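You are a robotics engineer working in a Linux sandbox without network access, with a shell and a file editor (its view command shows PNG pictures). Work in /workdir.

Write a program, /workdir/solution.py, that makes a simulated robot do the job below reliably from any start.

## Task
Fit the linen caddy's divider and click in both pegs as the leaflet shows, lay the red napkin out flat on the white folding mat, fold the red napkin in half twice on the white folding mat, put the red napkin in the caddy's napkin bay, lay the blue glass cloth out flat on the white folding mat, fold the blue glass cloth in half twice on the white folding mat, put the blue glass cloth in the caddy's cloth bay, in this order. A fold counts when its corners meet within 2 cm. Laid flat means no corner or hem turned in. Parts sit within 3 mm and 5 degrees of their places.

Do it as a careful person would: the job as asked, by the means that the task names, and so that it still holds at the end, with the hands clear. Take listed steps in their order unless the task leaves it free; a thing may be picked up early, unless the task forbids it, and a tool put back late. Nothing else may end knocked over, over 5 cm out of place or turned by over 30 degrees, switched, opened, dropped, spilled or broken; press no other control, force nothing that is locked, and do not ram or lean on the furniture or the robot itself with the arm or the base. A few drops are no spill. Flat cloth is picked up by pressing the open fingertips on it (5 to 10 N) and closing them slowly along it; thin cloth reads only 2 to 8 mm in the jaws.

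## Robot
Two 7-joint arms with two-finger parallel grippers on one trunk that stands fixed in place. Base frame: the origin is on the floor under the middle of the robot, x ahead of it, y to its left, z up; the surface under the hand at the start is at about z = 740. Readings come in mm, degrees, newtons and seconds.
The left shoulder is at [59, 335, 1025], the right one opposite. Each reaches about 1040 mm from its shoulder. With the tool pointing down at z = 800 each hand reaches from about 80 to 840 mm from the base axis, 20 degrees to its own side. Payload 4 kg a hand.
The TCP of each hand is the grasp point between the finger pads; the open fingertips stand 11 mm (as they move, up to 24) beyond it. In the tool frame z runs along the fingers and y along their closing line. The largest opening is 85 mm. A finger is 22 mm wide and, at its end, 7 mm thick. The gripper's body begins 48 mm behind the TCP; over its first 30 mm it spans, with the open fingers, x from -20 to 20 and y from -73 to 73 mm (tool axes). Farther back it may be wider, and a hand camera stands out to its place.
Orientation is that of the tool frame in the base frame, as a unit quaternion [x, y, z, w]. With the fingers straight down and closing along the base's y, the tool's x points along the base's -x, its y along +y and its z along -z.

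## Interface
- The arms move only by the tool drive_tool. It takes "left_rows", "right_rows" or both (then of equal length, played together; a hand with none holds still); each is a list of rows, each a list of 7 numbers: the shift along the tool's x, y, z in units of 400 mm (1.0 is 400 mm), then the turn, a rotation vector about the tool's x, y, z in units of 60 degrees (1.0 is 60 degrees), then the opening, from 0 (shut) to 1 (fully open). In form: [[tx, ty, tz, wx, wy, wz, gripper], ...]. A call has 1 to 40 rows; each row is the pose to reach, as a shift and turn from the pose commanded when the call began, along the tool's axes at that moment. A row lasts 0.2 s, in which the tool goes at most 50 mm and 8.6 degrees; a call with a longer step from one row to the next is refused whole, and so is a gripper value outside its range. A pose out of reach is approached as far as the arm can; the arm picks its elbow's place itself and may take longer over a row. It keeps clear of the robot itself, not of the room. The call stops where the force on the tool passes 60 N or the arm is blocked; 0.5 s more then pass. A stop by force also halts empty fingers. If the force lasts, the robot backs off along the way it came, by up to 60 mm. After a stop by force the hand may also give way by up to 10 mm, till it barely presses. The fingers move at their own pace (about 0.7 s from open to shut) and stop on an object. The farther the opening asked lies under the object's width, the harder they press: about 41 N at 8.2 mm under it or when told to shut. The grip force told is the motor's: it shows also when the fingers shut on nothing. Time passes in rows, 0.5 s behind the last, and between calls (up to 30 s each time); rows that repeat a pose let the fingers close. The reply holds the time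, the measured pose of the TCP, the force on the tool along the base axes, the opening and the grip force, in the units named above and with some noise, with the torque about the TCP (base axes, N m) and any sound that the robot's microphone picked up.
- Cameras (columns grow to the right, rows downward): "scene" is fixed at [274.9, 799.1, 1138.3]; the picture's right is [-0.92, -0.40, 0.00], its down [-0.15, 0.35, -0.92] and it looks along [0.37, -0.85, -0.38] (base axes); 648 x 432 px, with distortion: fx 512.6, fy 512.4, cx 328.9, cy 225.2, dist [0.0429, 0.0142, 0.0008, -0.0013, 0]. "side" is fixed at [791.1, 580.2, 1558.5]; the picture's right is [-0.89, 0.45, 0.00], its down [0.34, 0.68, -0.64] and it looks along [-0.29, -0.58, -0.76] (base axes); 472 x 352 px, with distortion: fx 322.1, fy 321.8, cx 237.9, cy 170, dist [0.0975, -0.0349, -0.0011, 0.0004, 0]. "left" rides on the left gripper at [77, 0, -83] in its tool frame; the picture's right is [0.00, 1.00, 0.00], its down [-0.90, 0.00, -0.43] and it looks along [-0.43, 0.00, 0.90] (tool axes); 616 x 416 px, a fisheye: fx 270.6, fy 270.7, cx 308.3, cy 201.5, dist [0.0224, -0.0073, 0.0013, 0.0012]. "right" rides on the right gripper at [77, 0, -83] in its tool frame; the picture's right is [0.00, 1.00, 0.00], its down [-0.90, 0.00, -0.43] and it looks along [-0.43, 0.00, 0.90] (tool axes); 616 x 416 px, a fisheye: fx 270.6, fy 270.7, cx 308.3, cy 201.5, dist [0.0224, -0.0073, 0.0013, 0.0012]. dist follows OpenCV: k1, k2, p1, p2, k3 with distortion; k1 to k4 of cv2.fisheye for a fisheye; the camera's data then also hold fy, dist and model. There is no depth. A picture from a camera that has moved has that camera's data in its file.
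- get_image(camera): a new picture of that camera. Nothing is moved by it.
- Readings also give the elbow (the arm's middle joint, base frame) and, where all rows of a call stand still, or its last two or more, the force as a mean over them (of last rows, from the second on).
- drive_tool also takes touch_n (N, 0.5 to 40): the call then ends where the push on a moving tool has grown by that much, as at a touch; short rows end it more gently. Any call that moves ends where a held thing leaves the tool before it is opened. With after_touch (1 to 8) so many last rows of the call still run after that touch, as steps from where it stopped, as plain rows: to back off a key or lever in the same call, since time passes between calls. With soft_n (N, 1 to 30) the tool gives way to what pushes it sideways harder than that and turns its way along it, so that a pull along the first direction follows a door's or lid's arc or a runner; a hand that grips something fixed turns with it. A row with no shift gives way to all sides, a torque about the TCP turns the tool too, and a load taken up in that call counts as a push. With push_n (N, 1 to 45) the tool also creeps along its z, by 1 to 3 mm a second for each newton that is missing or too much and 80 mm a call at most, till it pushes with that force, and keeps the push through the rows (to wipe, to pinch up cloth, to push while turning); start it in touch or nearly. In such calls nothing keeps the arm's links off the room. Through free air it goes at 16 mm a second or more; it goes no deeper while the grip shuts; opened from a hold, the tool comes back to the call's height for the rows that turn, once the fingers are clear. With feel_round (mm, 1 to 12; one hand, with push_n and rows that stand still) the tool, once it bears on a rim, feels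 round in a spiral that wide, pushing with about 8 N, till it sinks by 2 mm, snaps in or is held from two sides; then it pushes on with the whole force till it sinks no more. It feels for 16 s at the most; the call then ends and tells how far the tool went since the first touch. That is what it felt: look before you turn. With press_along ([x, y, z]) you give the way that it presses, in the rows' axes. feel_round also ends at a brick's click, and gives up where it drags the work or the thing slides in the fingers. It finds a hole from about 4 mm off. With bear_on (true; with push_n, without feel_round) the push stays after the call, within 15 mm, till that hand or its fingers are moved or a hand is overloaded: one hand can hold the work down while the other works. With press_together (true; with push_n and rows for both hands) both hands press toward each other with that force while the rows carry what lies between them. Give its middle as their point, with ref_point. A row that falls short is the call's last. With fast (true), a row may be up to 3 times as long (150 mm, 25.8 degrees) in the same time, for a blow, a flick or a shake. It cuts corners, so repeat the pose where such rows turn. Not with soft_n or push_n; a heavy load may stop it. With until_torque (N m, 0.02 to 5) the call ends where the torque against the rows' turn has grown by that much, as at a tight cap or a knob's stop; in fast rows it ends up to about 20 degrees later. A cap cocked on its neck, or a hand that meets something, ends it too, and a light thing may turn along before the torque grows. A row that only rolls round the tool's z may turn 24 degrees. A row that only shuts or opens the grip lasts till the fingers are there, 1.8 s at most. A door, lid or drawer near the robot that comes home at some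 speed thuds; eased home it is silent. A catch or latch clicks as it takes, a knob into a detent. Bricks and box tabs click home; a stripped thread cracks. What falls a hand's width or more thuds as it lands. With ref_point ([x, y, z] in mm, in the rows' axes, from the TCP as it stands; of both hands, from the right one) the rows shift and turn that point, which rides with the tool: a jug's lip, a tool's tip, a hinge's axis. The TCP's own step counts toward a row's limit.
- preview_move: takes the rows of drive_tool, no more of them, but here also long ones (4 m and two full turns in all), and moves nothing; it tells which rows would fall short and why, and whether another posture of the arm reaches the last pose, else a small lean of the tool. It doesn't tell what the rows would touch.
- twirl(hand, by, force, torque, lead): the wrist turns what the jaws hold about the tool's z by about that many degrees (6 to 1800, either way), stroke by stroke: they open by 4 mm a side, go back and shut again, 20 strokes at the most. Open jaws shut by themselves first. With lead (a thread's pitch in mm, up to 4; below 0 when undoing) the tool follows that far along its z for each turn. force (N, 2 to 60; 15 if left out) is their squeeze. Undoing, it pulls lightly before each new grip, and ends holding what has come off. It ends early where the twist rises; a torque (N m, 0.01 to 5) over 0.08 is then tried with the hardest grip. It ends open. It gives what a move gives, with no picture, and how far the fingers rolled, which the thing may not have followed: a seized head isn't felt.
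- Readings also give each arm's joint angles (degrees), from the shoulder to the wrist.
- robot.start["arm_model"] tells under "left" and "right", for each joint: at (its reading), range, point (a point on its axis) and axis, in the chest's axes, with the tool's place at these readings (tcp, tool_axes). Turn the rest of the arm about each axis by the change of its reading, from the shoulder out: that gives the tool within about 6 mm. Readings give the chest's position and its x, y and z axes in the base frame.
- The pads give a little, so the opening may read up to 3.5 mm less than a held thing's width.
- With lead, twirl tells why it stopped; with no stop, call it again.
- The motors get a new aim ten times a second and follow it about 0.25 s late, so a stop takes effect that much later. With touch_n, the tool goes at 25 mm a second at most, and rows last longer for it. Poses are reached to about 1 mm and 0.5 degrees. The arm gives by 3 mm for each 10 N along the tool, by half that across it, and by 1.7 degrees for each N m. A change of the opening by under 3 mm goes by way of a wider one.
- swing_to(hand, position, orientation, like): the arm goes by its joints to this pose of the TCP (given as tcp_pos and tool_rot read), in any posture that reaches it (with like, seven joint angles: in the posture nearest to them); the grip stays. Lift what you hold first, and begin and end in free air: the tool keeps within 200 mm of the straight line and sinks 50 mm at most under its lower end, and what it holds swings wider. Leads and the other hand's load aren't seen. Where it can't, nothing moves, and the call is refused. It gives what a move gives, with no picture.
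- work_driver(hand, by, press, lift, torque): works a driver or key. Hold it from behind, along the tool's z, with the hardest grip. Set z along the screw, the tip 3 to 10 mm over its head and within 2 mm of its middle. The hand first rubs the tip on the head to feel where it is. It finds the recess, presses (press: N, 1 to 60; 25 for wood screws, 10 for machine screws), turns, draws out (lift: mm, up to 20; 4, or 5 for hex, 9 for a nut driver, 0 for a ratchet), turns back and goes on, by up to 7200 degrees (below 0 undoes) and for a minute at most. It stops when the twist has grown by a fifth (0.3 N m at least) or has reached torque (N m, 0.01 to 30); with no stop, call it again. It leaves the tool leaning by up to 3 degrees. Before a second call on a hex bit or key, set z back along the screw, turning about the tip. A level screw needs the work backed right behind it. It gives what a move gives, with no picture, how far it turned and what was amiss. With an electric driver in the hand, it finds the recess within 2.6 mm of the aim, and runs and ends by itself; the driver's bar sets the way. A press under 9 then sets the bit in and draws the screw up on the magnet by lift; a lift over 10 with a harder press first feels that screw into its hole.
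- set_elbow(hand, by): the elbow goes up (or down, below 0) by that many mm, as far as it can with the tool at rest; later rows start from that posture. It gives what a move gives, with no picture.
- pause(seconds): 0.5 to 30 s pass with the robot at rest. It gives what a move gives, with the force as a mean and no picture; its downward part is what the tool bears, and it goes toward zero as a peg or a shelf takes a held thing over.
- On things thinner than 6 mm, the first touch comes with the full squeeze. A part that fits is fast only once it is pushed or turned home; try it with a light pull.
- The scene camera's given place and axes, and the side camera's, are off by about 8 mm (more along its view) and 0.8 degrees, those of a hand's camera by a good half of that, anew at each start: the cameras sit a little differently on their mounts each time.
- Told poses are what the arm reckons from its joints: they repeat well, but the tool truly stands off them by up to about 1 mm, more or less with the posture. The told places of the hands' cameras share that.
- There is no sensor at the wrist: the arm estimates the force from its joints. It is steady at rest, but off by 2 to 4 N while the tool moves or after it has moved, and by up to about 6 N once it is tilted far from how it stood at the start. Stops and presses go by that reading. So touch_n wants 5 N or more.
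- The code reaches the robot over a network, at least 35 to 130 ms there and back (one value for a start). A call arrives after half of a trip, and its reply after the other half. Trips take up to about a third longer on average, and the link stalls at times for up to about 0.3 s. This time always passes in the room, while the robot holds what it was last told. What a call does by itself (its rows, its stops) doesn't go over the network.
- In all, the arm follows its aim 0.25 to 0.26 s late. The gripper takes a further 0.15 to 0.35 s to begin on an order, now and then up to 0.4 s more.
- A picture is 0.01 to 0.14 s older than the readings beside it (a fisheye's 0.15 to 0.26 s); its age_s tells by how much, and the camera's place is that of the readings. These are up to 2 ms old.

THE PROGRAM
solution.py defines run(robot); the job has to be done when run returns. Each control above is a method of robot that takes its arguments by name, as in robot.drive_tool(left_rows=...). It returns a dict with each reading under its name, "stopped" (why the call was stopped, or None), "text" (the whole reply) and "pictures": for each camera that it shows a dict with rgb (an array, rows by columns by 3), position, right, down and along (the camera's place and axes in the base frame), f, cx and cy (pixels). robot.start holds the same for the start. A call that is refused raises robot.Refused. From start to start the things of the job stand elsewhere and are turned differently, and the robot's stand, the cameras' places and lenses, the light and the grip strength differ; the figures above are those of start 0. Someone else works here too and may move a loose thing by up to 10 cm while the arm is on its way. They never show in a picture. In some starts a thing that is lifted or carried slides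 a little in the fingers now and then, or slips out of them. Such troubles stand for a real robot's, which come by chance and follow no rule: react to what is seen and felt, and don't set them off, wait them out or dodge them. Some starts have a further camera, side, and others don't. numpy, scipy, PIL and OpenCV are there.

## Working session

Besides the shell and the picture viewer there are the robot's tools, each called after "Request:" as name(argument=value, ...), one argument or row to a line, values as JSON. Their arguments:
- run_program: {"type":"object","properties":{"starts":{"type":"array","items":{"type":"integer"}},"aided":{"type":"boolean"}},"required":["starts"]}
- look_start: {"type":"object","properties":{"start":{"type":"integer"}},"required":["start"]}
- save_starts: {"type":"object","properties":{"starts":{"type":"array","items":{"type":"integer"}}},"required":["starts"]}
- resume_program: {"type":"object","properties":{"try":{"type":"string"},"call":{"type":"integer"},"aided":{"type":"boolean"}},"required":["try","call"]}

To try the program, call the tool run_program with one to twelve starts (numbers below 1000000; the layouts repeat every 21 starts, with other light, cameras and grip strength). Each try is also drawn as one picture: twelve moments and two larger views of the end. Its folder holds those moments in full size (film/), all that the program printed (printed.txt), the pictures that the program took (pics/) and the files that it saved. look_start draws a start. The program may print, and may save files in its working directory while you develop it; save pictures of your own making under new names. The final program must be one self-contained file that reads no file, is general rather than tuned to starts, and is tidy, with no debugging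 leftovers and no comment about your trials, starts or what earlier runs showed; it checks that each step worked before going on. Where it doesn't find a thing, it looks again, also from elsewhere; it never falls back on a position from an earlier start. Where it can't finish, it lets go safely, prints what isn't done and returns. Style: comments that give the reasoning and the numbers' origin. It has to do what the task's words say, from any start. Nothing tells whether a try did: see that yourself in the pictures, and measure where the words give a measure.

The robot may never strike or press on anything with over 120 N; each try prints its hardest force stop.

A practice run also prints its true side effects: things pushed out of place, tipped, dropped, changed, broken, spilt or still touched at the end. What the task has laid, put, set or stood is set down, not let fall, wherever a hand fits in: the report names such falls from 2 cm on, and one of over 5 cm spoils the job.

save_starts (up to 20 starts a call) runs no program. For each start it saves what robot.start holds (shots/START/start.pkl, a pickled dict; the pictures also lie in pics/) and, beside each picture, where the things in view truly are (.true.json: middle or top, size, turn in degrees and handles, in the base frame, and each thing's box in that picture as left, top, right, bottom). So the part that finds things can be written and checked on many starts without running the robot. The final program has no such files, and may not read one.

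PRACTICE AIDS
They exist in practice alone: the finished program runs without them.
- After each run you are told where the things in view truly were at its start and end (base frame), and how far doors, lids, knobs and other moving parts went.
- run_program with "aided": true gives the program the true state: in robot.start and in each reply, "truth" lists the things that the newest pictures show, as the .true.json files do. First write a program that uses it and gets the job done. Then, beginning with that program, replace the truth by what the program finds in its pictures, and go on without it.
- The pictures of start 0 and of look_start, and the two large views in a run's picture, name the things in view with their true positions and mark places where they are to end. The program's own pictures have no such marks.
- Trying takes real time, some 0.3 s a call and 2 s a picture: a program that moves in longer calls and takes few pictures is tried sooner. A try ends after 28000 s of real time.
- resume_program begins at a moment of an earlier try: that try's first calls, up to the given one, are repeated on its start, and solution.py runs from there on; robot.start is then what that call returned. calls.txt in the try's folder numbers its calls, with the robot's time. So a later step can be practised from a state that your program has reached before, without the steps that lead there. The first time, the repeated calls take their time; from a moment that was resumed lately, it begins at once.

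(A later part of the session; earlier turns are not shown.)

```bash
cd /workdir; for d in runs/074*2815 runs/074*2951; do echo == $d; tail -12 $d/log.txt | cut -c1-330; done; for d in runs/074*; do echo == $d $(sed -n 6p $d/log.txt); sed -n '/FLAT/,/stow options/p' $d/log.txt | grep "fold options\|laid\|smoothed t\|^ONCE\|^TWICE\|overs\|pinched\|behind" | cut -c1-150; done | head -150
```

```text
== runs/074_start2815
   drawn t540 SPREAD 3d 299 L2-4 [[-5, 7], [-299, 6], [-293, -5]] z [4, 7, 8, 4]
LOOK 14 red area 0.50 box [150.  303.1] whole True
  TRUTH  t=547 [[-145, -149, 8], [-147, 144, 7], [-140, 149, 4], [-135, -143, 4]] open 0.51 top 14 d [294, 9, 293, 12, 299, 288]
ONCE t=547 sides [152, 295, 139, 291] l(ahead 7 in 5 z 7/4) r(ahead 10 in -6 z 8/4) top 14
CHECKPOINT ONCE t 547.0 real 1012 cpu 38
   overs [[6.0, 1.0], [6.0, 5.0]]
CHECKPOINT once t 547.0 real 1012 cpu 38
  fold options [(46.0, 'lr'), (371.0, 'rl')] 90
SHORT [('left hand out of reach, approached as far as the arm can', 'row 10 (row 10: the arm would meet the other arm; short by 4.0 mm and 1.0 degrees)')] {'l': [69, 49, -13, 62, 19, 71, 132], 'r': [1, 31, -16, 99, 12, 60, 20]}
travel: a pose is out of reach
swing refused it found no way there; nothing moved
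SETBACK the left arm finds no way
== runs/074_start2951
LOOK 10 red area 0.51 box [309.1 148.8] whole True
  TRUTH  t=335 [[-143, -153, 1], [-142, -144, 2], [-138, 147, 1], [-136, 146, 1]] open 0.51 top 15 d [9, 292, 2, 300, 301, 291]
ONCE t=335 sides [291, 146, 296, 145] l(ahead 2 in -1 z 1/1) r(ahead -1 in 9 z 2/1) top 15
CHECKPOINT ONCE t 335.3 real 706 cpu 33
   overs [[1.0, -1.0], [1.0, -3.0]]
CHECKPOINT once t 335.3 real 706 cpu 33
  fold options [(101.0, 'lr'), (191.0, 'rl'), (238.0, 'lr'), (196.0, 'rl'), (152.0, 'lr'), (209.0, 'rl')] -90
SHORT [('right hand out of reach, approached as far as the arm can', 'row 23 (row 23: joint 4 at its end (1 is at the shoulder); short by 6.0 mm and 8.0 degrees)')] {'l': [11, 33, -29, 108, 29, 39, 78], 'r': [27, 78, 15, 3, -35, 94, -73]}
travel: a pose is out of reach
SHORT [('right hand out of reach, approached as far as the arm can', 'row 1 (row 1: joint 4 at its end (1 is at the shoulder); short by 21.0 mm and 0.0 degrees)')] {'r': [27, 76, 16, 2, -36, 96, -73]}
SHORT [('right hand out of reach, approached as far as the arm can', 'row 1 (row 1: joint 4 at its end (1 is at the shoulder); short by 11.0 mm and 3.0 degrees)')] {'l': [31, 24, 0, 105, 3, 43, 102], 'r': [27, 74, 2, 4, -23, 95, -73]}
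SETBACK a pose is out of reach
== runs/074_start2793 blue (50, 4.5)
  fold options [(26.0, 'rl')] -180
  pinched [('r', 'W40', 'lean-3', 1.9), ('l', 'W40', 'lean0', 0.0)]  r:c1[0, 0, 7] l:c0[2, -28, -3]
  pinched [('l', 'W49', 'lean0', 1.7)]  l:c0[6, 0, 10]
   laid t270 l(ahead -8 in 18 z 5/1) r(ahead -23 in 12 z 10/2)
   smoothed t282 l(ahead -3 in 5 z 5/1) r(ahead -12 in -0 z 7/2)
ONCE t=287 sides [148, 276, 151, 281] l(ahead -3 in 5 z 5/1) r(ahead -12 in -0 z 7/2) top 15
   overs [[0.0, 2.0], [-1.0, -0.0]]
ONCE t=320 sides [152, 276, 151, 283] l(ahead 16 in 5 z 3/1) r(ahead 5 in 4 z 7/1) top 17
   overs [[7.0, -0.0], [14.0, -1.0]]
  fold options [(48.0, 'lr'), (77.0, 'rl')] -90
  pinched [('l', 'W50', 'lean0', 2.4)]  l:c3[-14, 1, -1] l:c0[3, 0, 22]
  left behind? 0.00 of 45 [0 0 0 0 0 0 0 0 0]  l:c3[-13, 1, -1] l:c0[2, 0, 22]
  pinched [('r', 'W40', 'lean0', 2.4)]  r:c3[-39, 62, 29]
   laid t352 SPREAD 3d 41 L2-4 [[-3, 2], [-2, -1], [-18, -35]] z [1, 5, 10, 11]
TWICE t=371 sides [136, 156, 142, 161] SPREAD xy 31 3d 33 L2-4 [[-2, 3], [1, 1], [-9, -27]] z [1, 3, 9, 15] top 25
   overs [[1.0, -3.0]]
TWICE t=390 sides [139, 156, 139, 161] SPREAD xy 24 3d 25 L2-4 [[0, 6], [7, 10], [-2, -12]] z [1, 2, 9, 16] top 21
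   overs [[6.0, 5.0]]
== runs/074_start2815 red (36, 7)
  fold options [(44.0, 'lr')] -180
  pinched [('l', 'W40', 'lean-7', 1.6), ('r', 'W40', 'lean-3', 1.6)]  l:c1[-1, 0, 6] r:c0[3, 0, 0]
   laid t385 l(ahead -23 in 13 z 6/4) r(ahead -12 in 7 z 19/13)
   smoothed t408 l(ahead -21 in 8 z 8/4) r(ahead -6 in -4 z 12/13)
ONCE t=414 sides [297, 150, 287, 158] l(ahead -21 in 8 z 8/4) r(ahead -6 in -4 z 12/13) top 16
   overs [[-0.0, 1.0], [-1.0, 5.0]]
ONCE t=456 sides [149, 301, 142, 290] l(ahead 5 in 10 z 7/4) r(ahead 7 in -7 z 14/7) top 15
   overs [[3.0, 1.0], [6.0, 10.0]]
  fold options [(822.0, 'lr'), (376.0, 'rl'), (134.0, 'lr'), (382.0, 'rl'), (133.0, 'lr'), (396.0, 'rl')] 90
  pinched [('l', 'W36', 'lean0', 1.6)]  l:c0[1, -1, 3] l:c3[1, -16, -2]
  left behind? 0.58 of 45 [0 0 0 2 4 5 5 5 5]  l:c0[1, 0, 4]
   smoothed t506 SPREAD 3d 304 L2-4 [[-10, 5], [-304, 2], [-294, -4]] z [4, 7, 9, 4]
ONCE t=512 sides [149, 300, 140, 292] l(ahead 5 in 10 z 7/4) r(ahead 6 in -10 z 9/4) top 16
   overs [[3.0, 1.0], [2.0, 9.0]]
ONCE t=526 sides [292, 139, 292, 146] l(ahead 2 in 3 z 6/4) r(ahead 10 in -4 z 8/5) top 14
   overs [[1.0, 1.0], [5.0, 3.0]]
ONCE t=547 sides [152, 295, 139, 291] l(ahead 7 in 5 z 7/4) r(ahead 10 in -6 z 8/4) top 14
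   overs [[6.0, 1.0], [6.0, 5.0]]
  fold options [(46.0, 'lr'), (371.0, 'rl')] 90
== runs/074_start2838 blue (41, 5)
  fold options [(38.0, 'lr')] 180
  pinched [('l', 'W40', 'lean-3', 1.5), ('r', 'W40', 'lean-4', 0.0)]  l:c3[0, -1, 0] r:c0[2, -29, -7]
  pinched [('r', 'W49', 'lean-3', 1.5)]  r:c0[1, 0, 0]
   laid t267 l(ahead -37 in 13 z 12/1) r(ahead -16 in 11 z 14/15)
   smoothed t280 l(ahead -27 in 5 z 14/1) r(ahead -10 in -1 z 7/16)
ONCE t=285 sides [305, 140, 311, 146] l(ahead -27 in 5 z 14/1) r(ahead -10 in -1 z 7/16) top 17
   overs [[0.0, -1.0], [-0.0, 1.0]]
ONCE t=324 sides [130, 299, 131, 313] l(ahead -5 in 10 z 17/1) r(ahead -1 in -6 z 6/5) top 18
   overs [[0.0, -1.0], [2.0, 5.0]]
  fold options [(51.0, 'lr'), (159.0, 'rl')] 90
  pinched [('l', 'W41', 'lean0', 2.5)]  l:c1[2, -1, 4] l:c0[-2, -1, 12]
  left behind? 0.00 of 45 [0 0 0 0 0 0 0 0 0]  l:c1[2, 0, 5] l:c0[-2, 0, 13]
  pinched [('r', 'W40', 'lean-15', 2.5)]  r:c1[-44, -56, 15]
   laid t360 SPREAD 3d 37 L2-4 [[-14, -1], [-6, -5], [-28, -23]] z [1, 12, 9, 6]
TWICE t=374 sides [138, 155, 143, 154] SPREAD xy 21 3d 22 L2-4 [[-13, 1], [1, -1], [-16, -14]] z [1, 8, 7, 8] top 27
   overs [[2.0, 2.0]]
TWICE t=391 sides [142, 162, 142, 153] SPREAD xy 17 3d 17 L2-4 [[-10, 8], [7, 8], [-7, -2]] z [1, 6, 7, 10] top 26
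   overs [[8.0, 10.0]]
== runs/074_start2860 red (50, 4.5)
  fold options [(18.0, 'lr')] 180
  pinched [('l', 'W40', 'lean0', 1.5), ('r', 'W40', 'lean0', 1.5)]  l:c2[0, -1, 2] r:c1[1, 0, 14]
   laid t261 l(ahead -28 in 7 z 5/1) r(ahead -24 in 11 z 16/3)
   smoothed t274 l(ahead -28 in -1 z 2/1) r(ahead -20 in 8 z 9/3)
ONCE t=279 sides [296, 152, 300, 159] l(ahead -28 in -1 z 2/1) r(ahead -20 in 8 z 9/3) top 15
   overs [[0.0, 2.0], [1.0, -0.0]]
ONCE t=325 sides [296, 149, 297, 144] l(ahead -4 in -3 z 1/1) r(ahead 2 in 8 z 11/3) top 15
   overs [[0.0, 3.0], [5.0, -0.0]]
  fold options [(29.0, 'lr'), (251.0, 'rl')] 90
  pinched [('l', 'W50', 'lean0', 1.9)]  l:c0[-1, 0, 5] l:c1[6, 0, 12]
  left behind? 0.00 of 45 [0 0 0 0 0 0 0 0 0]  l:c0[-1, 1, 4] l:c1[6, 0, 11]
  pinched [('r', 'W40', 'lean0', 1.5)]  r:c0[-34, -69, 31]
   laid t363 SPREAD 3d 35 L2-4 [[0, -5], [-23, -14], [-23, -26]] z [1, 2, 12, 6]
TWICE t=380 sides [145, 149, 148, 149] SPREAD xy 23 3d 24 L2-4 [[0, -5], [-13, -2], [-16, -17]] z [1, 2, 8, 6] top 27
   overs [[-1.0, 1.0]]
TWICE t=405 sides [146, 144, 150, 152] SPREAD xy 10 3d 12 L2-4 [[3, -5], [4, 3], [7, -7]] z [1, 1, 5, 8] top 21
   overs [[6.0, 5.0]]
== runs/074_start2882 blue (36, 7)
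  fold options [(23.0, 'lr')] 0
  pinched [('l', 'W40', 'lean0', 2.4), ('r', 'W40', 'lean-7', 1.7)]  l:c3[-1, 1, -1] r:c2[1, 1, -1]
   laid t342 l(ahead -31 in 17 z 11/5) r(ahead -6 in 9 z 14/19)
   smoothed t355 l(ahead 10 in -17 z 36/3) r(ahead 15 in 10 z 10/19)
ONCE t=364 sides [152, 379, 152, 379] l(ahead -100 in -218 z 16/3) r(ahead 55 in 145 z 9/1) top 60
   overs [[-74.0, 267.0], [35.0, -178.0]]
ONCE t=396 sides [157, 167, 161, 156] l(ahead -91 in 46 z 41/2) r(ahead 58 in 132 z 7/1) top 41
   overs [[8.0, 66.0], [-10.0, -200.0]]
ONCE t=418 sides [175, 139, 129, 160] l(ahead -73 in 107 z 35/4) r(ahead 56 in 132 z 1/1) top 40
   overs [[13.0, 21.0], [-12.0, -143.0]]
ONCE t=432 sides [176, 139, 131, 158] l(ahead -73 in 107 z 35/4) r(ahead 56 in 132 z 1/1) top 40
   overs [[13.0, 21.0], [-12.0, -143.0]]
  fold options [(inf, 'lr'), (inf, 'rl'), (inf, 'lr'), (inf, 'rl'), (inf, 'lr'), (inf, 'rl')] 90
== runs/074_start2906 red (41, 5)
== runs/074_start2929 blue (50, 4.5)
== runs/074_start2951 red (36, 7)
  fold options [(29.0, 'rl')] 180
  pinched [('r', 'W40', 'lean0', 1.6), ('l', 'W40', 'lean3', 1.3)]  r:c1[-1, 0, 9] l:c2[2, -1, 3]
   laid t277 l(ahead -17 in 14 z 6/11) r(ahead -29 in 9 z 5/1)
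   smoothed t290 l(ahead -18 in 3 z 4/4) r(ahead -25 in 4 z 2/1)
ONCE t=296 sides [293, 155, 297, 156] l(ahead -18 in 3 z 4/4) r(ahead -25 in 4 z 2/1) top 14
   overs [[1.0, -1.0], [-1.0, -3.0]]
ONCE t=335 sides [291, 146, 296, 145] l(ahead 2 in -1 z 1/1) r(ahead -1 in 9 z 2/1) top 15
   overs [[1.0, -1.0], [1.0, -3.0]]
  fold options [(101.0, 'lr'), (191.0, 'rl'), (238.0, 'lr'), (196.0, 'rl'), (152.0, 'lr'), (209.0, 'rl')] -90
== runs/074_start2974 blue (41, 5)
  fold options [(34.0, 'rl')] 0
  pinched [('r', 'W40', 'lean-11', 1.9), ('l', 'W40', 'lean0', 1.9)]  r:c0[0, 0, 0] l:c3[3, 1, 6]
   laid t220 l(ahead -22 in 17 z 9/8) r(ahead -10 in 3 z 8/1)
   smoothed t233 l(ahead -14 in 9 z 12/8) r(ahead -6 in -3 z 5/1)
ONCE t=238 sides [137, 304, 135, 307] l(ahead -14 in 9 z 12/8) r(ahead -6 in -3 z 5/1) top 20
   overs [[-1.0, 5.0], [-1.0, -1.0]]
ONCE t=270 sides [302, 133, 308, 130] l(ahead -1 in 11 z 13/7) r(ahead 5 in -3 z 5/1) top 20
   overs [[3.0, 5.0], [-0.0, -2.0]]
  fold options [(inf, 'lr'), (86.0, 'rl'), (295.0, 'lr'), (63.0, 'rl')] -90
  pinched [('r', 'W41', 'lean-3', 2.6)]  r:c2[-1, -1, 4] r:c3[6, 0, 24]
  left behind? 0.00 of 45 [0 0 0 0 0 0 0 0 0]  r:c2[-1, -1, 3] r:c3[6, -1, 24]
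  pinched [('l', 'W40', 'lean-19', 3.2)]  l:c2[-29, -65, 21]
   laid t307 SPREAD 3d 31 L2-4 [[10, 1], [-5, -4], [-16, -15]] z [1, 5, 5, 9]
TWICE t=328 sides [155, 143, 156, 139] SPREAD xy 24 3d 24 L2-4 [[10, 1], [-3, -3], [-11, -11]] z [1, 5, 5, 8] top 28
   overs [[9.0, -8.0]]
TWICE t=339 sides [156, 141, 157, 141] SPREAD xy 23 3d 23 L2-4 [[10, 3], [-4, 1], [-11, -7]] z [1, 5, 4, 8] top 27
   overs [[9.0, -6.0]]
== runs/074_start2998 red (50, 4.5)
  fold options [(36.0, 'rl')] 180
  pinched [('r', 'W40', 'lean0', 1.7), ('l', 'W40', 'lean0', 1.7)]  r:c1[-1, 0, 11] l:c2[0, 1, 5]
   laid t313 l(ahead -26 in 4 z 3/4) r(ahead -22 in 12 z 2/2)
   smoothed t335 l(ahead -27 in -3 z 5/4) r(ahead -19 in 8 z 2/2)
ONCE t=339 sides [296, 148, 298, 156] l(ahead -27 in -3 z 5/4) r(ahead -19 in 8 z 2/2) top 14
   overs [[-0.0, 2.0], [0.0, 2.0]]
ONCE t=379 sides [145, 295, 146, 290] l(ahead -1 in -2 z 5/1) r(ahead 4 in 11 z 4/1) top 17
   overs [[5.0, 2.0], [2.0, 2.0]]
  fold options [(162.0, 'lr'), (66.0, 'rl')] -90
  pinched [('r', 'W50', 'lean-4', 2.4)]  r:c3[5, 0, -2] r:c2[2, 0, 18]
  left behind? 0.00 of 45 [0 0 0 0 0 0 0 0 0]  r:c3[5, 1, -1] r:c2[2, 0, 18]
  pinched [('l', 'W40', 'lean-19', 2.0)]  l:c3[-24, 74, 13]
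   laid t416 SPREAD 3d 48 L2-4 [[-11, 3], [-15, -7], [-44, -18]] z [1, 5, 7, 10]
TWICE t=433 sides [160, 148, 139, 148] SPREAD xy 35 3d 36 L2-4 [[-11, 3], [-14, -7], [-34, -7]] z [1, 4, 7, 12] top 24
   overs [[0.0, -1.0]]
TWICE t=458 sides [152, 149, 146, 148] SPREAD xy 18 3d 21 L2-4 [[-7, 3], [-4, -3], [-18, 4]] z [1, 1, 5, 12] top 26
   overs [[1.0, 1.0]]
== runs/074_start3020 blue (36, 7)
== runs/074_start3038 red (41, 5)
```

```bash
cd /workdir; ls runs/074*2998/draw* | tr '\n' ' '; grep " draw " runs/074*2998/log.txt | tail -9 | cut -c1-150; python3 - <<'E'
import cv2,glob,numpy as np
ims=[]
for s in ('2998','2860'):
    fs=sorted(glob.glob('runs/074*%s/draw*.jpg'%s)); 
    import re
    fs=[f for f in fs if int(re.search(r'draw(\d+)',f).group(1))>(4330 if s=='2998' else 3800)]
    for f in (fs[0],fs[-1]):
        im=cv2.imread(f); c=im[120:330,170:450]; c=cv2.resize(c,None,fx=2.5,fy=2.5,interpolation=cv2.INTER_CUBIC)
        r=c[...,2].astype(float); m=(c[...,2].astype(int)-c[...,1])>30
        lo,hi=np.percentile(r[m],[2,98]); e=np.clip((r-lo)/(hi-lo)*255,0,255).astype(np.uint8)
        ims.append(np.hstack([c,cv2.cvtColor(e,cv2.COLOR_GRAY2BGR)]))
cv2.imwrite('view/a.png',cv2.resize(np.vstack(ims),None,fx=0.8,fy=0.8))
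E
```

```text
runs/074_start2998/draw3463.jpg runs/074_start2998/draw3475.jpg runs/074_start2998/draw3488.jpg runs/074_start2998/draw3500.jpg runs/074_start2998/draw3512.jpg runs/074_start2998/draw3525.jpg runs/074_start2998/draw3537.jpg runs/074_start2998/draw3550.jpg runs/074_start2998/draw3562.jpg runs/074_start2998/draw3652.jpg runs/074_start2998/draw3664.jpg runs/074_start2998/draw3677.jpg runs/074_start2998/draw3689.jpg runs/074_start2998/draw3702.jpg runs/074_start2998/draw3714.jpg runs/074_start2998/draw4400.jpg runs/074_start2998/draw4412.jpg runs/074_start2998/draw4425.jpg runs/074_start2998/draw4437.jpg runs/074_start2998/draw4449.jpg runs/074_start2998/draw4462.jpg runs/074_start2998/draw4474.jpg runs/074_start2998/draw4487.jpg runs/074_start2998/draw4499.jpg    draw l0 [-0.  0.] z0.6 grown [0. 0.] t440 SPREAD 3d 38 L2-4 [[-11, 3], [-14, -7], [-35, -8]] z [1, 4, 7, 14]
   draw l0 [3. 2.] z-0.6 grown [0.5 0. ] t441 SPREAD 3d 39 L2-4 [[-11, 3], [-14, -7], [-35, -8]] z [1, 3, 6, 17]
   draw l0 [6. 4.] z-0.4 grown [0.5 0. ] t442 SPREAD 3d 35 L2-4 [[-11, 3], [-13, -7], [-31, -5]] z [1, 3, 6, 16]
   draw l0 [10.  8.] z-0.3 grown [0.5 3. ] t444 SPREAD 3d 32 L2-4 [[-11, 3], [-12, -4], [-28, -2]] z [1, 1, 4, 17]
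   draw l0 [12.  9.] z-0.4 grown [0.5 3.5] t445 SPREAD 3d 34 L2-4 [[-11, 3], [-11, -4], [-29, -3]] z [1, 1, 4, 19]
   draw l0 [16.  9.] z-0.3 grown [0.5 3.5] t446 SPREAD 3d 28 L2-4 [[-10, 4], [-9, -4], [-23, -1]] z [1, 1, 4, 17]
   draw l0 [20.  9.] z-0.3 grown [0.5 3.5] t447 SPREAD 3d 25 L2-4 [[-9, 4], [-8, -4], [-19, 0]] z [1, 1, 4, 17]
   draw l0 [23. 10.] z-0.2 grown [0.5 3. ] t449 SPREAD 3d 22 L2-4 [[-9, 4], [-8, -4], [-15, 0]] z [1, 1, 3, 17]
   draw l0 [27. 10.] z0.0 grown [0.5 3.5] t450 SPREAD 3d 20 L2-4 [[-7, 4], [-5, -4], [-11, 0]] z [0, 1, 3, 17]
```

View /workdir/view/a.png

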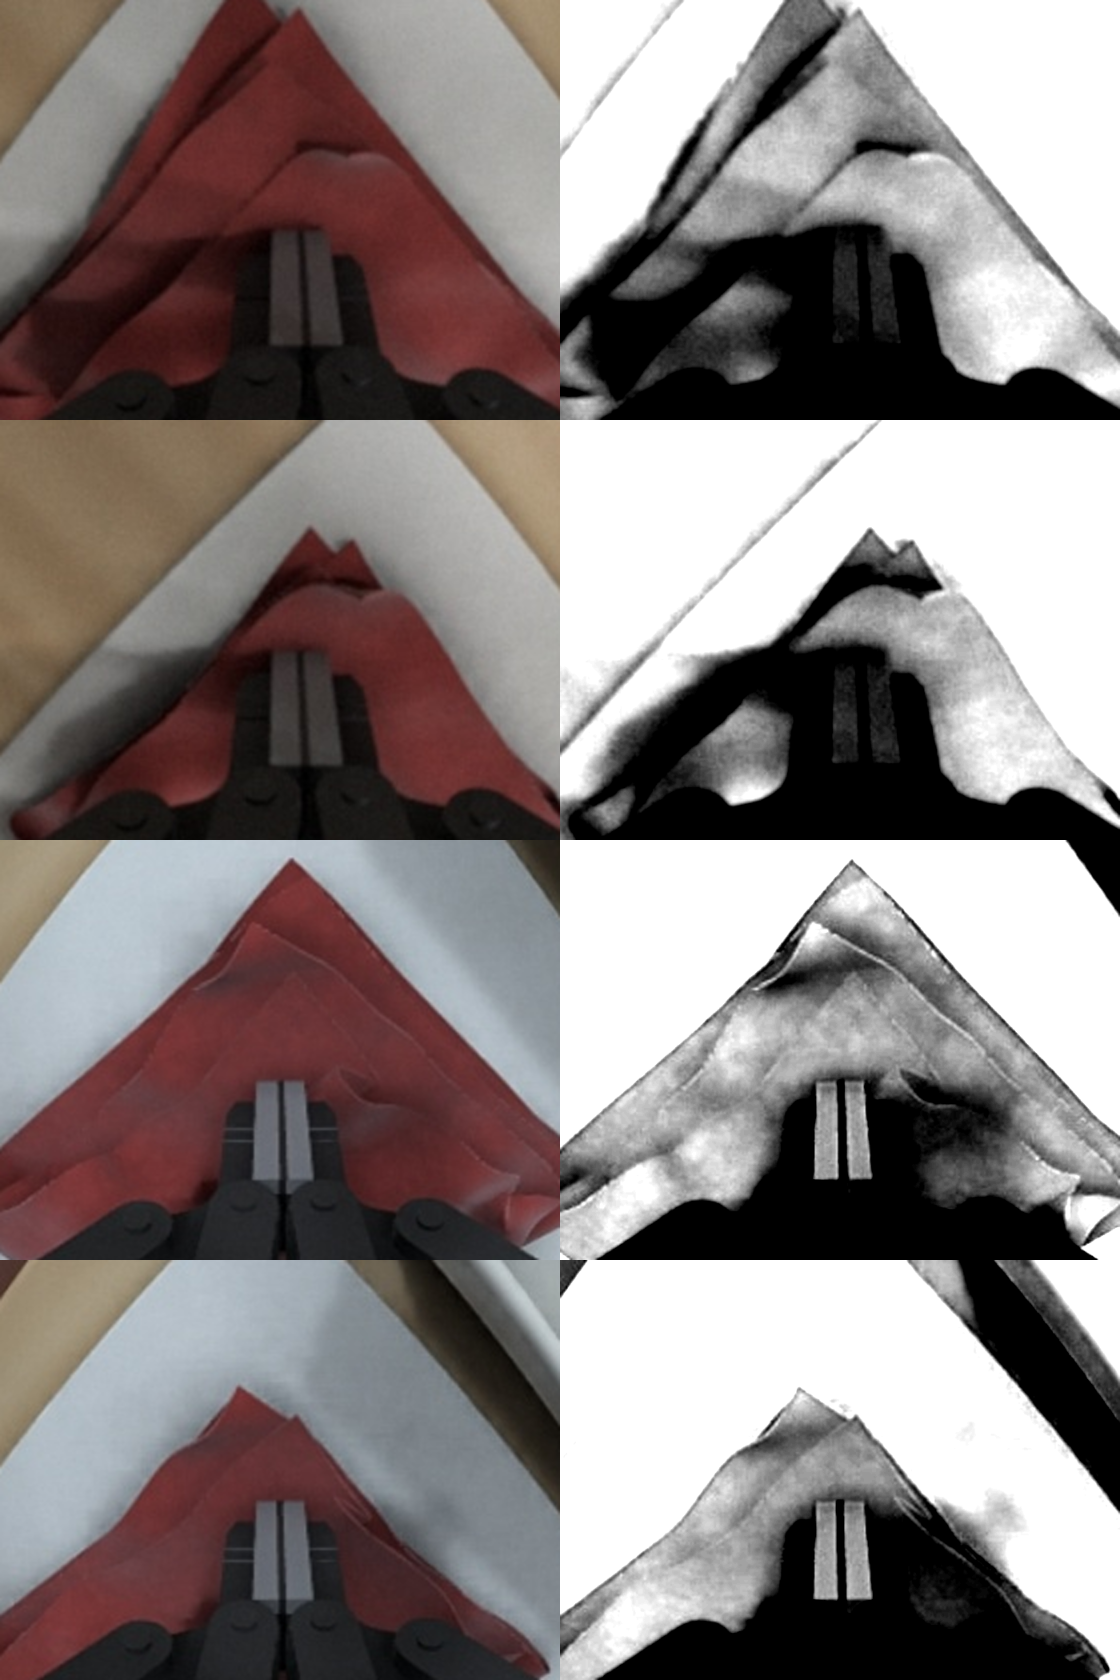

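```bash
cd /workdir; cp -r src src_v14; cat dev/f13.py; cat dev/fake.py | head -60; grep -n "obstacles()" src/*.py; sed -n '/^def fit_peg_home/,$p' src/79_parts.py; cat dev/e70.py; grep "ways" runs/074*2951/log.txt
```

```text
from fake import *
import time
P.update(first=(((40, 4), (40, 4)), (6, 6), (-12, 2)), second=(((50,4.5), (40, 3)), (4, 1), (-11, -4)))
for s in map(int,sys.argv[1:]):
  for col in ('red','blue'):
    b,api=fake(s); o=rect(b,-149,149,-160,138) if col=='red' else rect(b,-138,138,-160,150); t=time.time()
    print('start',s,b.mat,col)
    first,second=fold_ways(b,o); print('  chosen',round(bearing(first)),round(bearing(second)),'%.1fs'%(time.time()-t))
    h=halved(o,first)
    for opt in (fold_options(b,o,first,second,False),fold_options(b,h,second,first,True)):
        c,g,p,w=min(opt,key=lambda o:o[0])
        print('    ',np.round(c),[(k,'lean',[round(lean_of(q[1])) for q in p[k]]) for k in g] if p else None)
"""A kinematic stand-in for the robot: checks that the planning code runs, and the poses' slack."""
import sys,pickle; sys.path.insert(0,'/workdir/dev')
import numpy as np, lib
from lib import *
from truths import truth as true_things
print=lib.print=lib._print
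VERB=[True]
class Api:
    Refused=KeyError
    def __init__(s,start):
        s.start=pickle.load(open('/workdir/shots/%d/start.pkl'%start,'rb')); s.st=dict(s.start); s.worst=(1e9,1e9); s.bot=None
    def drive_tool(s,left_rows=None,right_rows=None,**k):
        P={}
        for h,rows in (('left',left_rows),('right',right_rows)):
            p,R=np.array(s.st[h+'_tcp_pos']),Rotation.from_quat(s.st[h+'_tool_rot']).as_matrix()
            if rows is None: P[h]=[(p,R)]*40; continue
            P[h]=[(p+R@np.array(r[:3])*400,R@Rotation.from_rotvec(np.radians(np.array(r[3:6])*60)).as_matrix()) for r in rows]
            s.st[h+'_tcp_pos']=P[h][-1][0].tolist(); s.st[h+'_tool_rot']=Rotation.from_matrix(P[h][-1][1]).as_quat().tolist(); s.st[h+'_opening']=max(rows[-1][6]*85,2)
        sl=min(s.bot.arm[h].slack(*q) for h in P for q in P[h]); g=min(s.bot.gap(a,b) for a,b in zip(P['left'],P['right']))
        if sl<-10 and VERB[0]:
            import traceback
            h,k=min(((h,k) for h in P for k in range(len(P[h]))),key=lambda a:s.bot.arm[a[0]].slack(*P[a[0]][a[1]]))
            y,l=yaw_and_lean(P[h][k][1]); print('   slack',round(sl),h,k,len(P[h]),P[h][k][0].round(),round(y),l[:2].round(),[f.name+':%d'%f.lineno for f in traceback.extract_stack()[-5:-2]],s.bot.arm[h].posture(*P[h][k]).round())
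        s.worst=(min(s.worst[0],sl),min(s.worst[1],g)); s.st['time_s']+=0.5+0.2*len(left_rows or right_rows)
        return dict(s.st,stopped=None)
    def preview_move(s,**k): return dict(text='every row is in reach')
    def pause(s,seconds): return dict(s.st,stopped=None)
def fake(start):
    api=Api(start); b=Bench(api); api.bot=b.bot; t=true_things(start)
    b.mat=np.array(t['white folding mat']['top']); b.mat_axes=np.eye(3)
    b.caddy=Caddy(b.mat+[-61,399.2,38],b.mat+[139,399.2,38]); h=b.mat+[207,0,0]
    b.holder=[(h-[0,75,0],h+[0,75,0],35,HOLDER_TOP)]; b.colour='red'
    b.bot.raise_elbows=lambda hands:False; b.bot.wound=lambda h:False; home(b); return b,api
def home(b):
    api=b.bot.api
    for h,pose in (('left',b.bot.parked('left')),('right',b.bot.viewing('right',b.mat,330))):
        api.st[h+'_tcp_pos']=pose[0].tolist(); api.st[h+'_tool_rot']=Rotation.from_matrix(pose[1]).as_quat().tolist()
    b.bot.state.update(api.st); api.worst=(1e9,1e9)
def rect(b,x0,x1,y0,y1):
    c=[b.on_mat(*p,744) for p in ((x0,y0),(x1,y0),(x1,y1),(x0,y1))]
    return Outline(np.concatenate([np.linspace(c[k-1],c[k],100,endpoint=False) for k in range(4)]),True)

lib.mark=lambda *a:print('MOVE',a[1])
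lib.stretch=lambda b,l:length(b.bot.tips('left')-b.bot.tips('right'))
src/50_bench.py:78:        return self.caddy.obstacles() + self.holder
src/75_hands.py:65:                cost = cost + np.interp(clearance(point + offsets, axes, opening, bench.obstacles()), (-40, 3, 8), (1500, 40, 0))
src/75_hands.py:142:        room = min(clearance(*start, bench.obstacles()) for start in starts.values())
src/75_hands.py:175:    blocked = clearance(place + steps[:, None] * way, axes, opening, bench.obstacles()) < 3
src/75_hands.py:267:                level = CADDY_RIM + 60 if clearance(at(place, MAT_TOP + 45), axes, 30, bench.obstacles()) < 5 else MAT_TOP + 45
src/79_parts.py:31:    room = clearance(paths + TIP * UP, tool(0), 0, bench.obstacles())
src/79_parts.py:128:    if clearance(place, axes, 22, bench.caddy.obstacles()[:4]) < 0:
src/79_parts.py:157:        room = clearance(*first, 62, bench.obstacles())
src/79_parts.py:277:    room = np.minimum(clearance(places, axes, PEG_OPENING, bench.obstacles()) - 1,
def fit_peg_home(bench, colour):
    bot, around, ruled_out, missed = bench.bot, None, [], []
    for _ in range(9):
        try:
            pose = locate_peg(bench, colour, around, ruled_out)
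            if pose is None:
                # Nowhere to be seen, it has dropped into its socket or is stuck in it.
                bench.alone('left')
                bot.travel({'left': (*bot.arm['left'].easy(bench.caddy.socket(colour) + 60 * UP, 0, TIP), 0)})
                if peg_seated(bench, colour, 'left', False):
                    return bench.pegged.append(colour)
                pose = np.r_[bench.caddy.socket(colour) + 8 * UP, 0, 0, 0]
            print('PEG', colour, pose.round(1)); probe(bench, colour, 'found')  #DEV
            around, socket = pose[:3], bench.caddy.socket(colour)
            room, hand, first, last = peg_grip(bench, pose, np.r_[socket + 6 * UP, 0, 0, 0], 11.5)
            print('  direct', hand, 'room %.0f' % room, 'lean %.0f to %.0f' % (lean_of(first[1]), lean_of(last[1])))  #DEV
            if room >= 0:
                take_peg(bench, colour, pose, hand, *first)
                snapped = insert_peg(bench, colour, hand, last[0] - socket, last[1])
                around = socket
                if peg_seated(bench, colour, hand, snapped):
                    probe(bench, colour, 'done')  #DEV
                    return bench.pegged.append(colour)
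                continue
            # No single grip will do, so it goes to the mat first, with its cap toward the left shoulder if it lies.
            goal = np.r_[bench.on_mat(-20, 60, MAT_TOP + 14), bearing(-bot.arm['left'].outward(bench.mat)), 0, 0]
            goal[[2, 4]] += (-4.3, PEG_LYING) if pose[4] else 0
            room, hand, first, last = peg_grip(bench, pose, goal, 0)
            print('  relay', hand, 'room %.0f' % room, 'lean %.0f to %.0f' % (lean_of(first[1]), lean_of(last[1])))  #DEV
            if room < 0:
                rake(bench, pose[:3] + (10 if pose[4] == PEG_LYING else 14) * UP)
                continue
            take_peg(bench, colour, pose, hand, *first)
            bot.travel({hand: (last[0] + 18 * UP, last[1], None)})
            bot.move(hand, last[0], step=5, touch_n=6)
            bot.go({hand: [(None, None, PEG_OPENING)] * 3 + [(last[0] + 50 * UP, None, None)]})
            around = goal[:3]
        except Setback as trouble:
            print('Fitting the %s peg: %s.' % (colour, trouble))
            # What escapes the fingers twice at one place is not the peg.
            if around is not None and 'slid' not in str(trouble):
                ruled_out += [point for point in missed if length(point - around) < 3]
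                missed.append(around)
            around = set_down(bench)
            bench.measure_caddy()
    raise Setback("the %s peg isn't in its socket" % colour)
import traceback
def run(robot):
    k=START()//21; rng=np.random.default_rng(START())
    if k%3==1: DROPS.append(('divider',[rng.uniform(-100,60),rng.uniform(-280,0),15],rng.uniform(-30,30),rng.choice([0,25,-20])))
    if k%3==2: DROPS.append(('blue',[rng.uniform(-120,0),rng.uniform(-250,-20),10],0)); DROPS.append(('red',[rng.uniform(-20,80),rng.uniform(-150,0),10],0))
    bench=Bench(robot)
    try:
        bench.survey(); print('T survey',bench.bot.state['time_s'])
        fit_divider(bench); print('T divider',bench.bot.state['time_s'])
        for c in ('blue','red'): fit_peg_home(bench,c); print('T',c,bench.bot.state['time_s'])
        bench.measure_caddy(); print('ALLDONE cpu %.0f'%time.process_time())
    except Setback as e: print('SETBACK', e)
    except Exception: print(traceback.format_exc())
   ways 180 -90 [29.0, 82.0]
   ways 180 90 [29.0, 123.0]
   ways 0 -90 [26.0, 506.0]
   ways 0 90 [28.0, 501.0]
```

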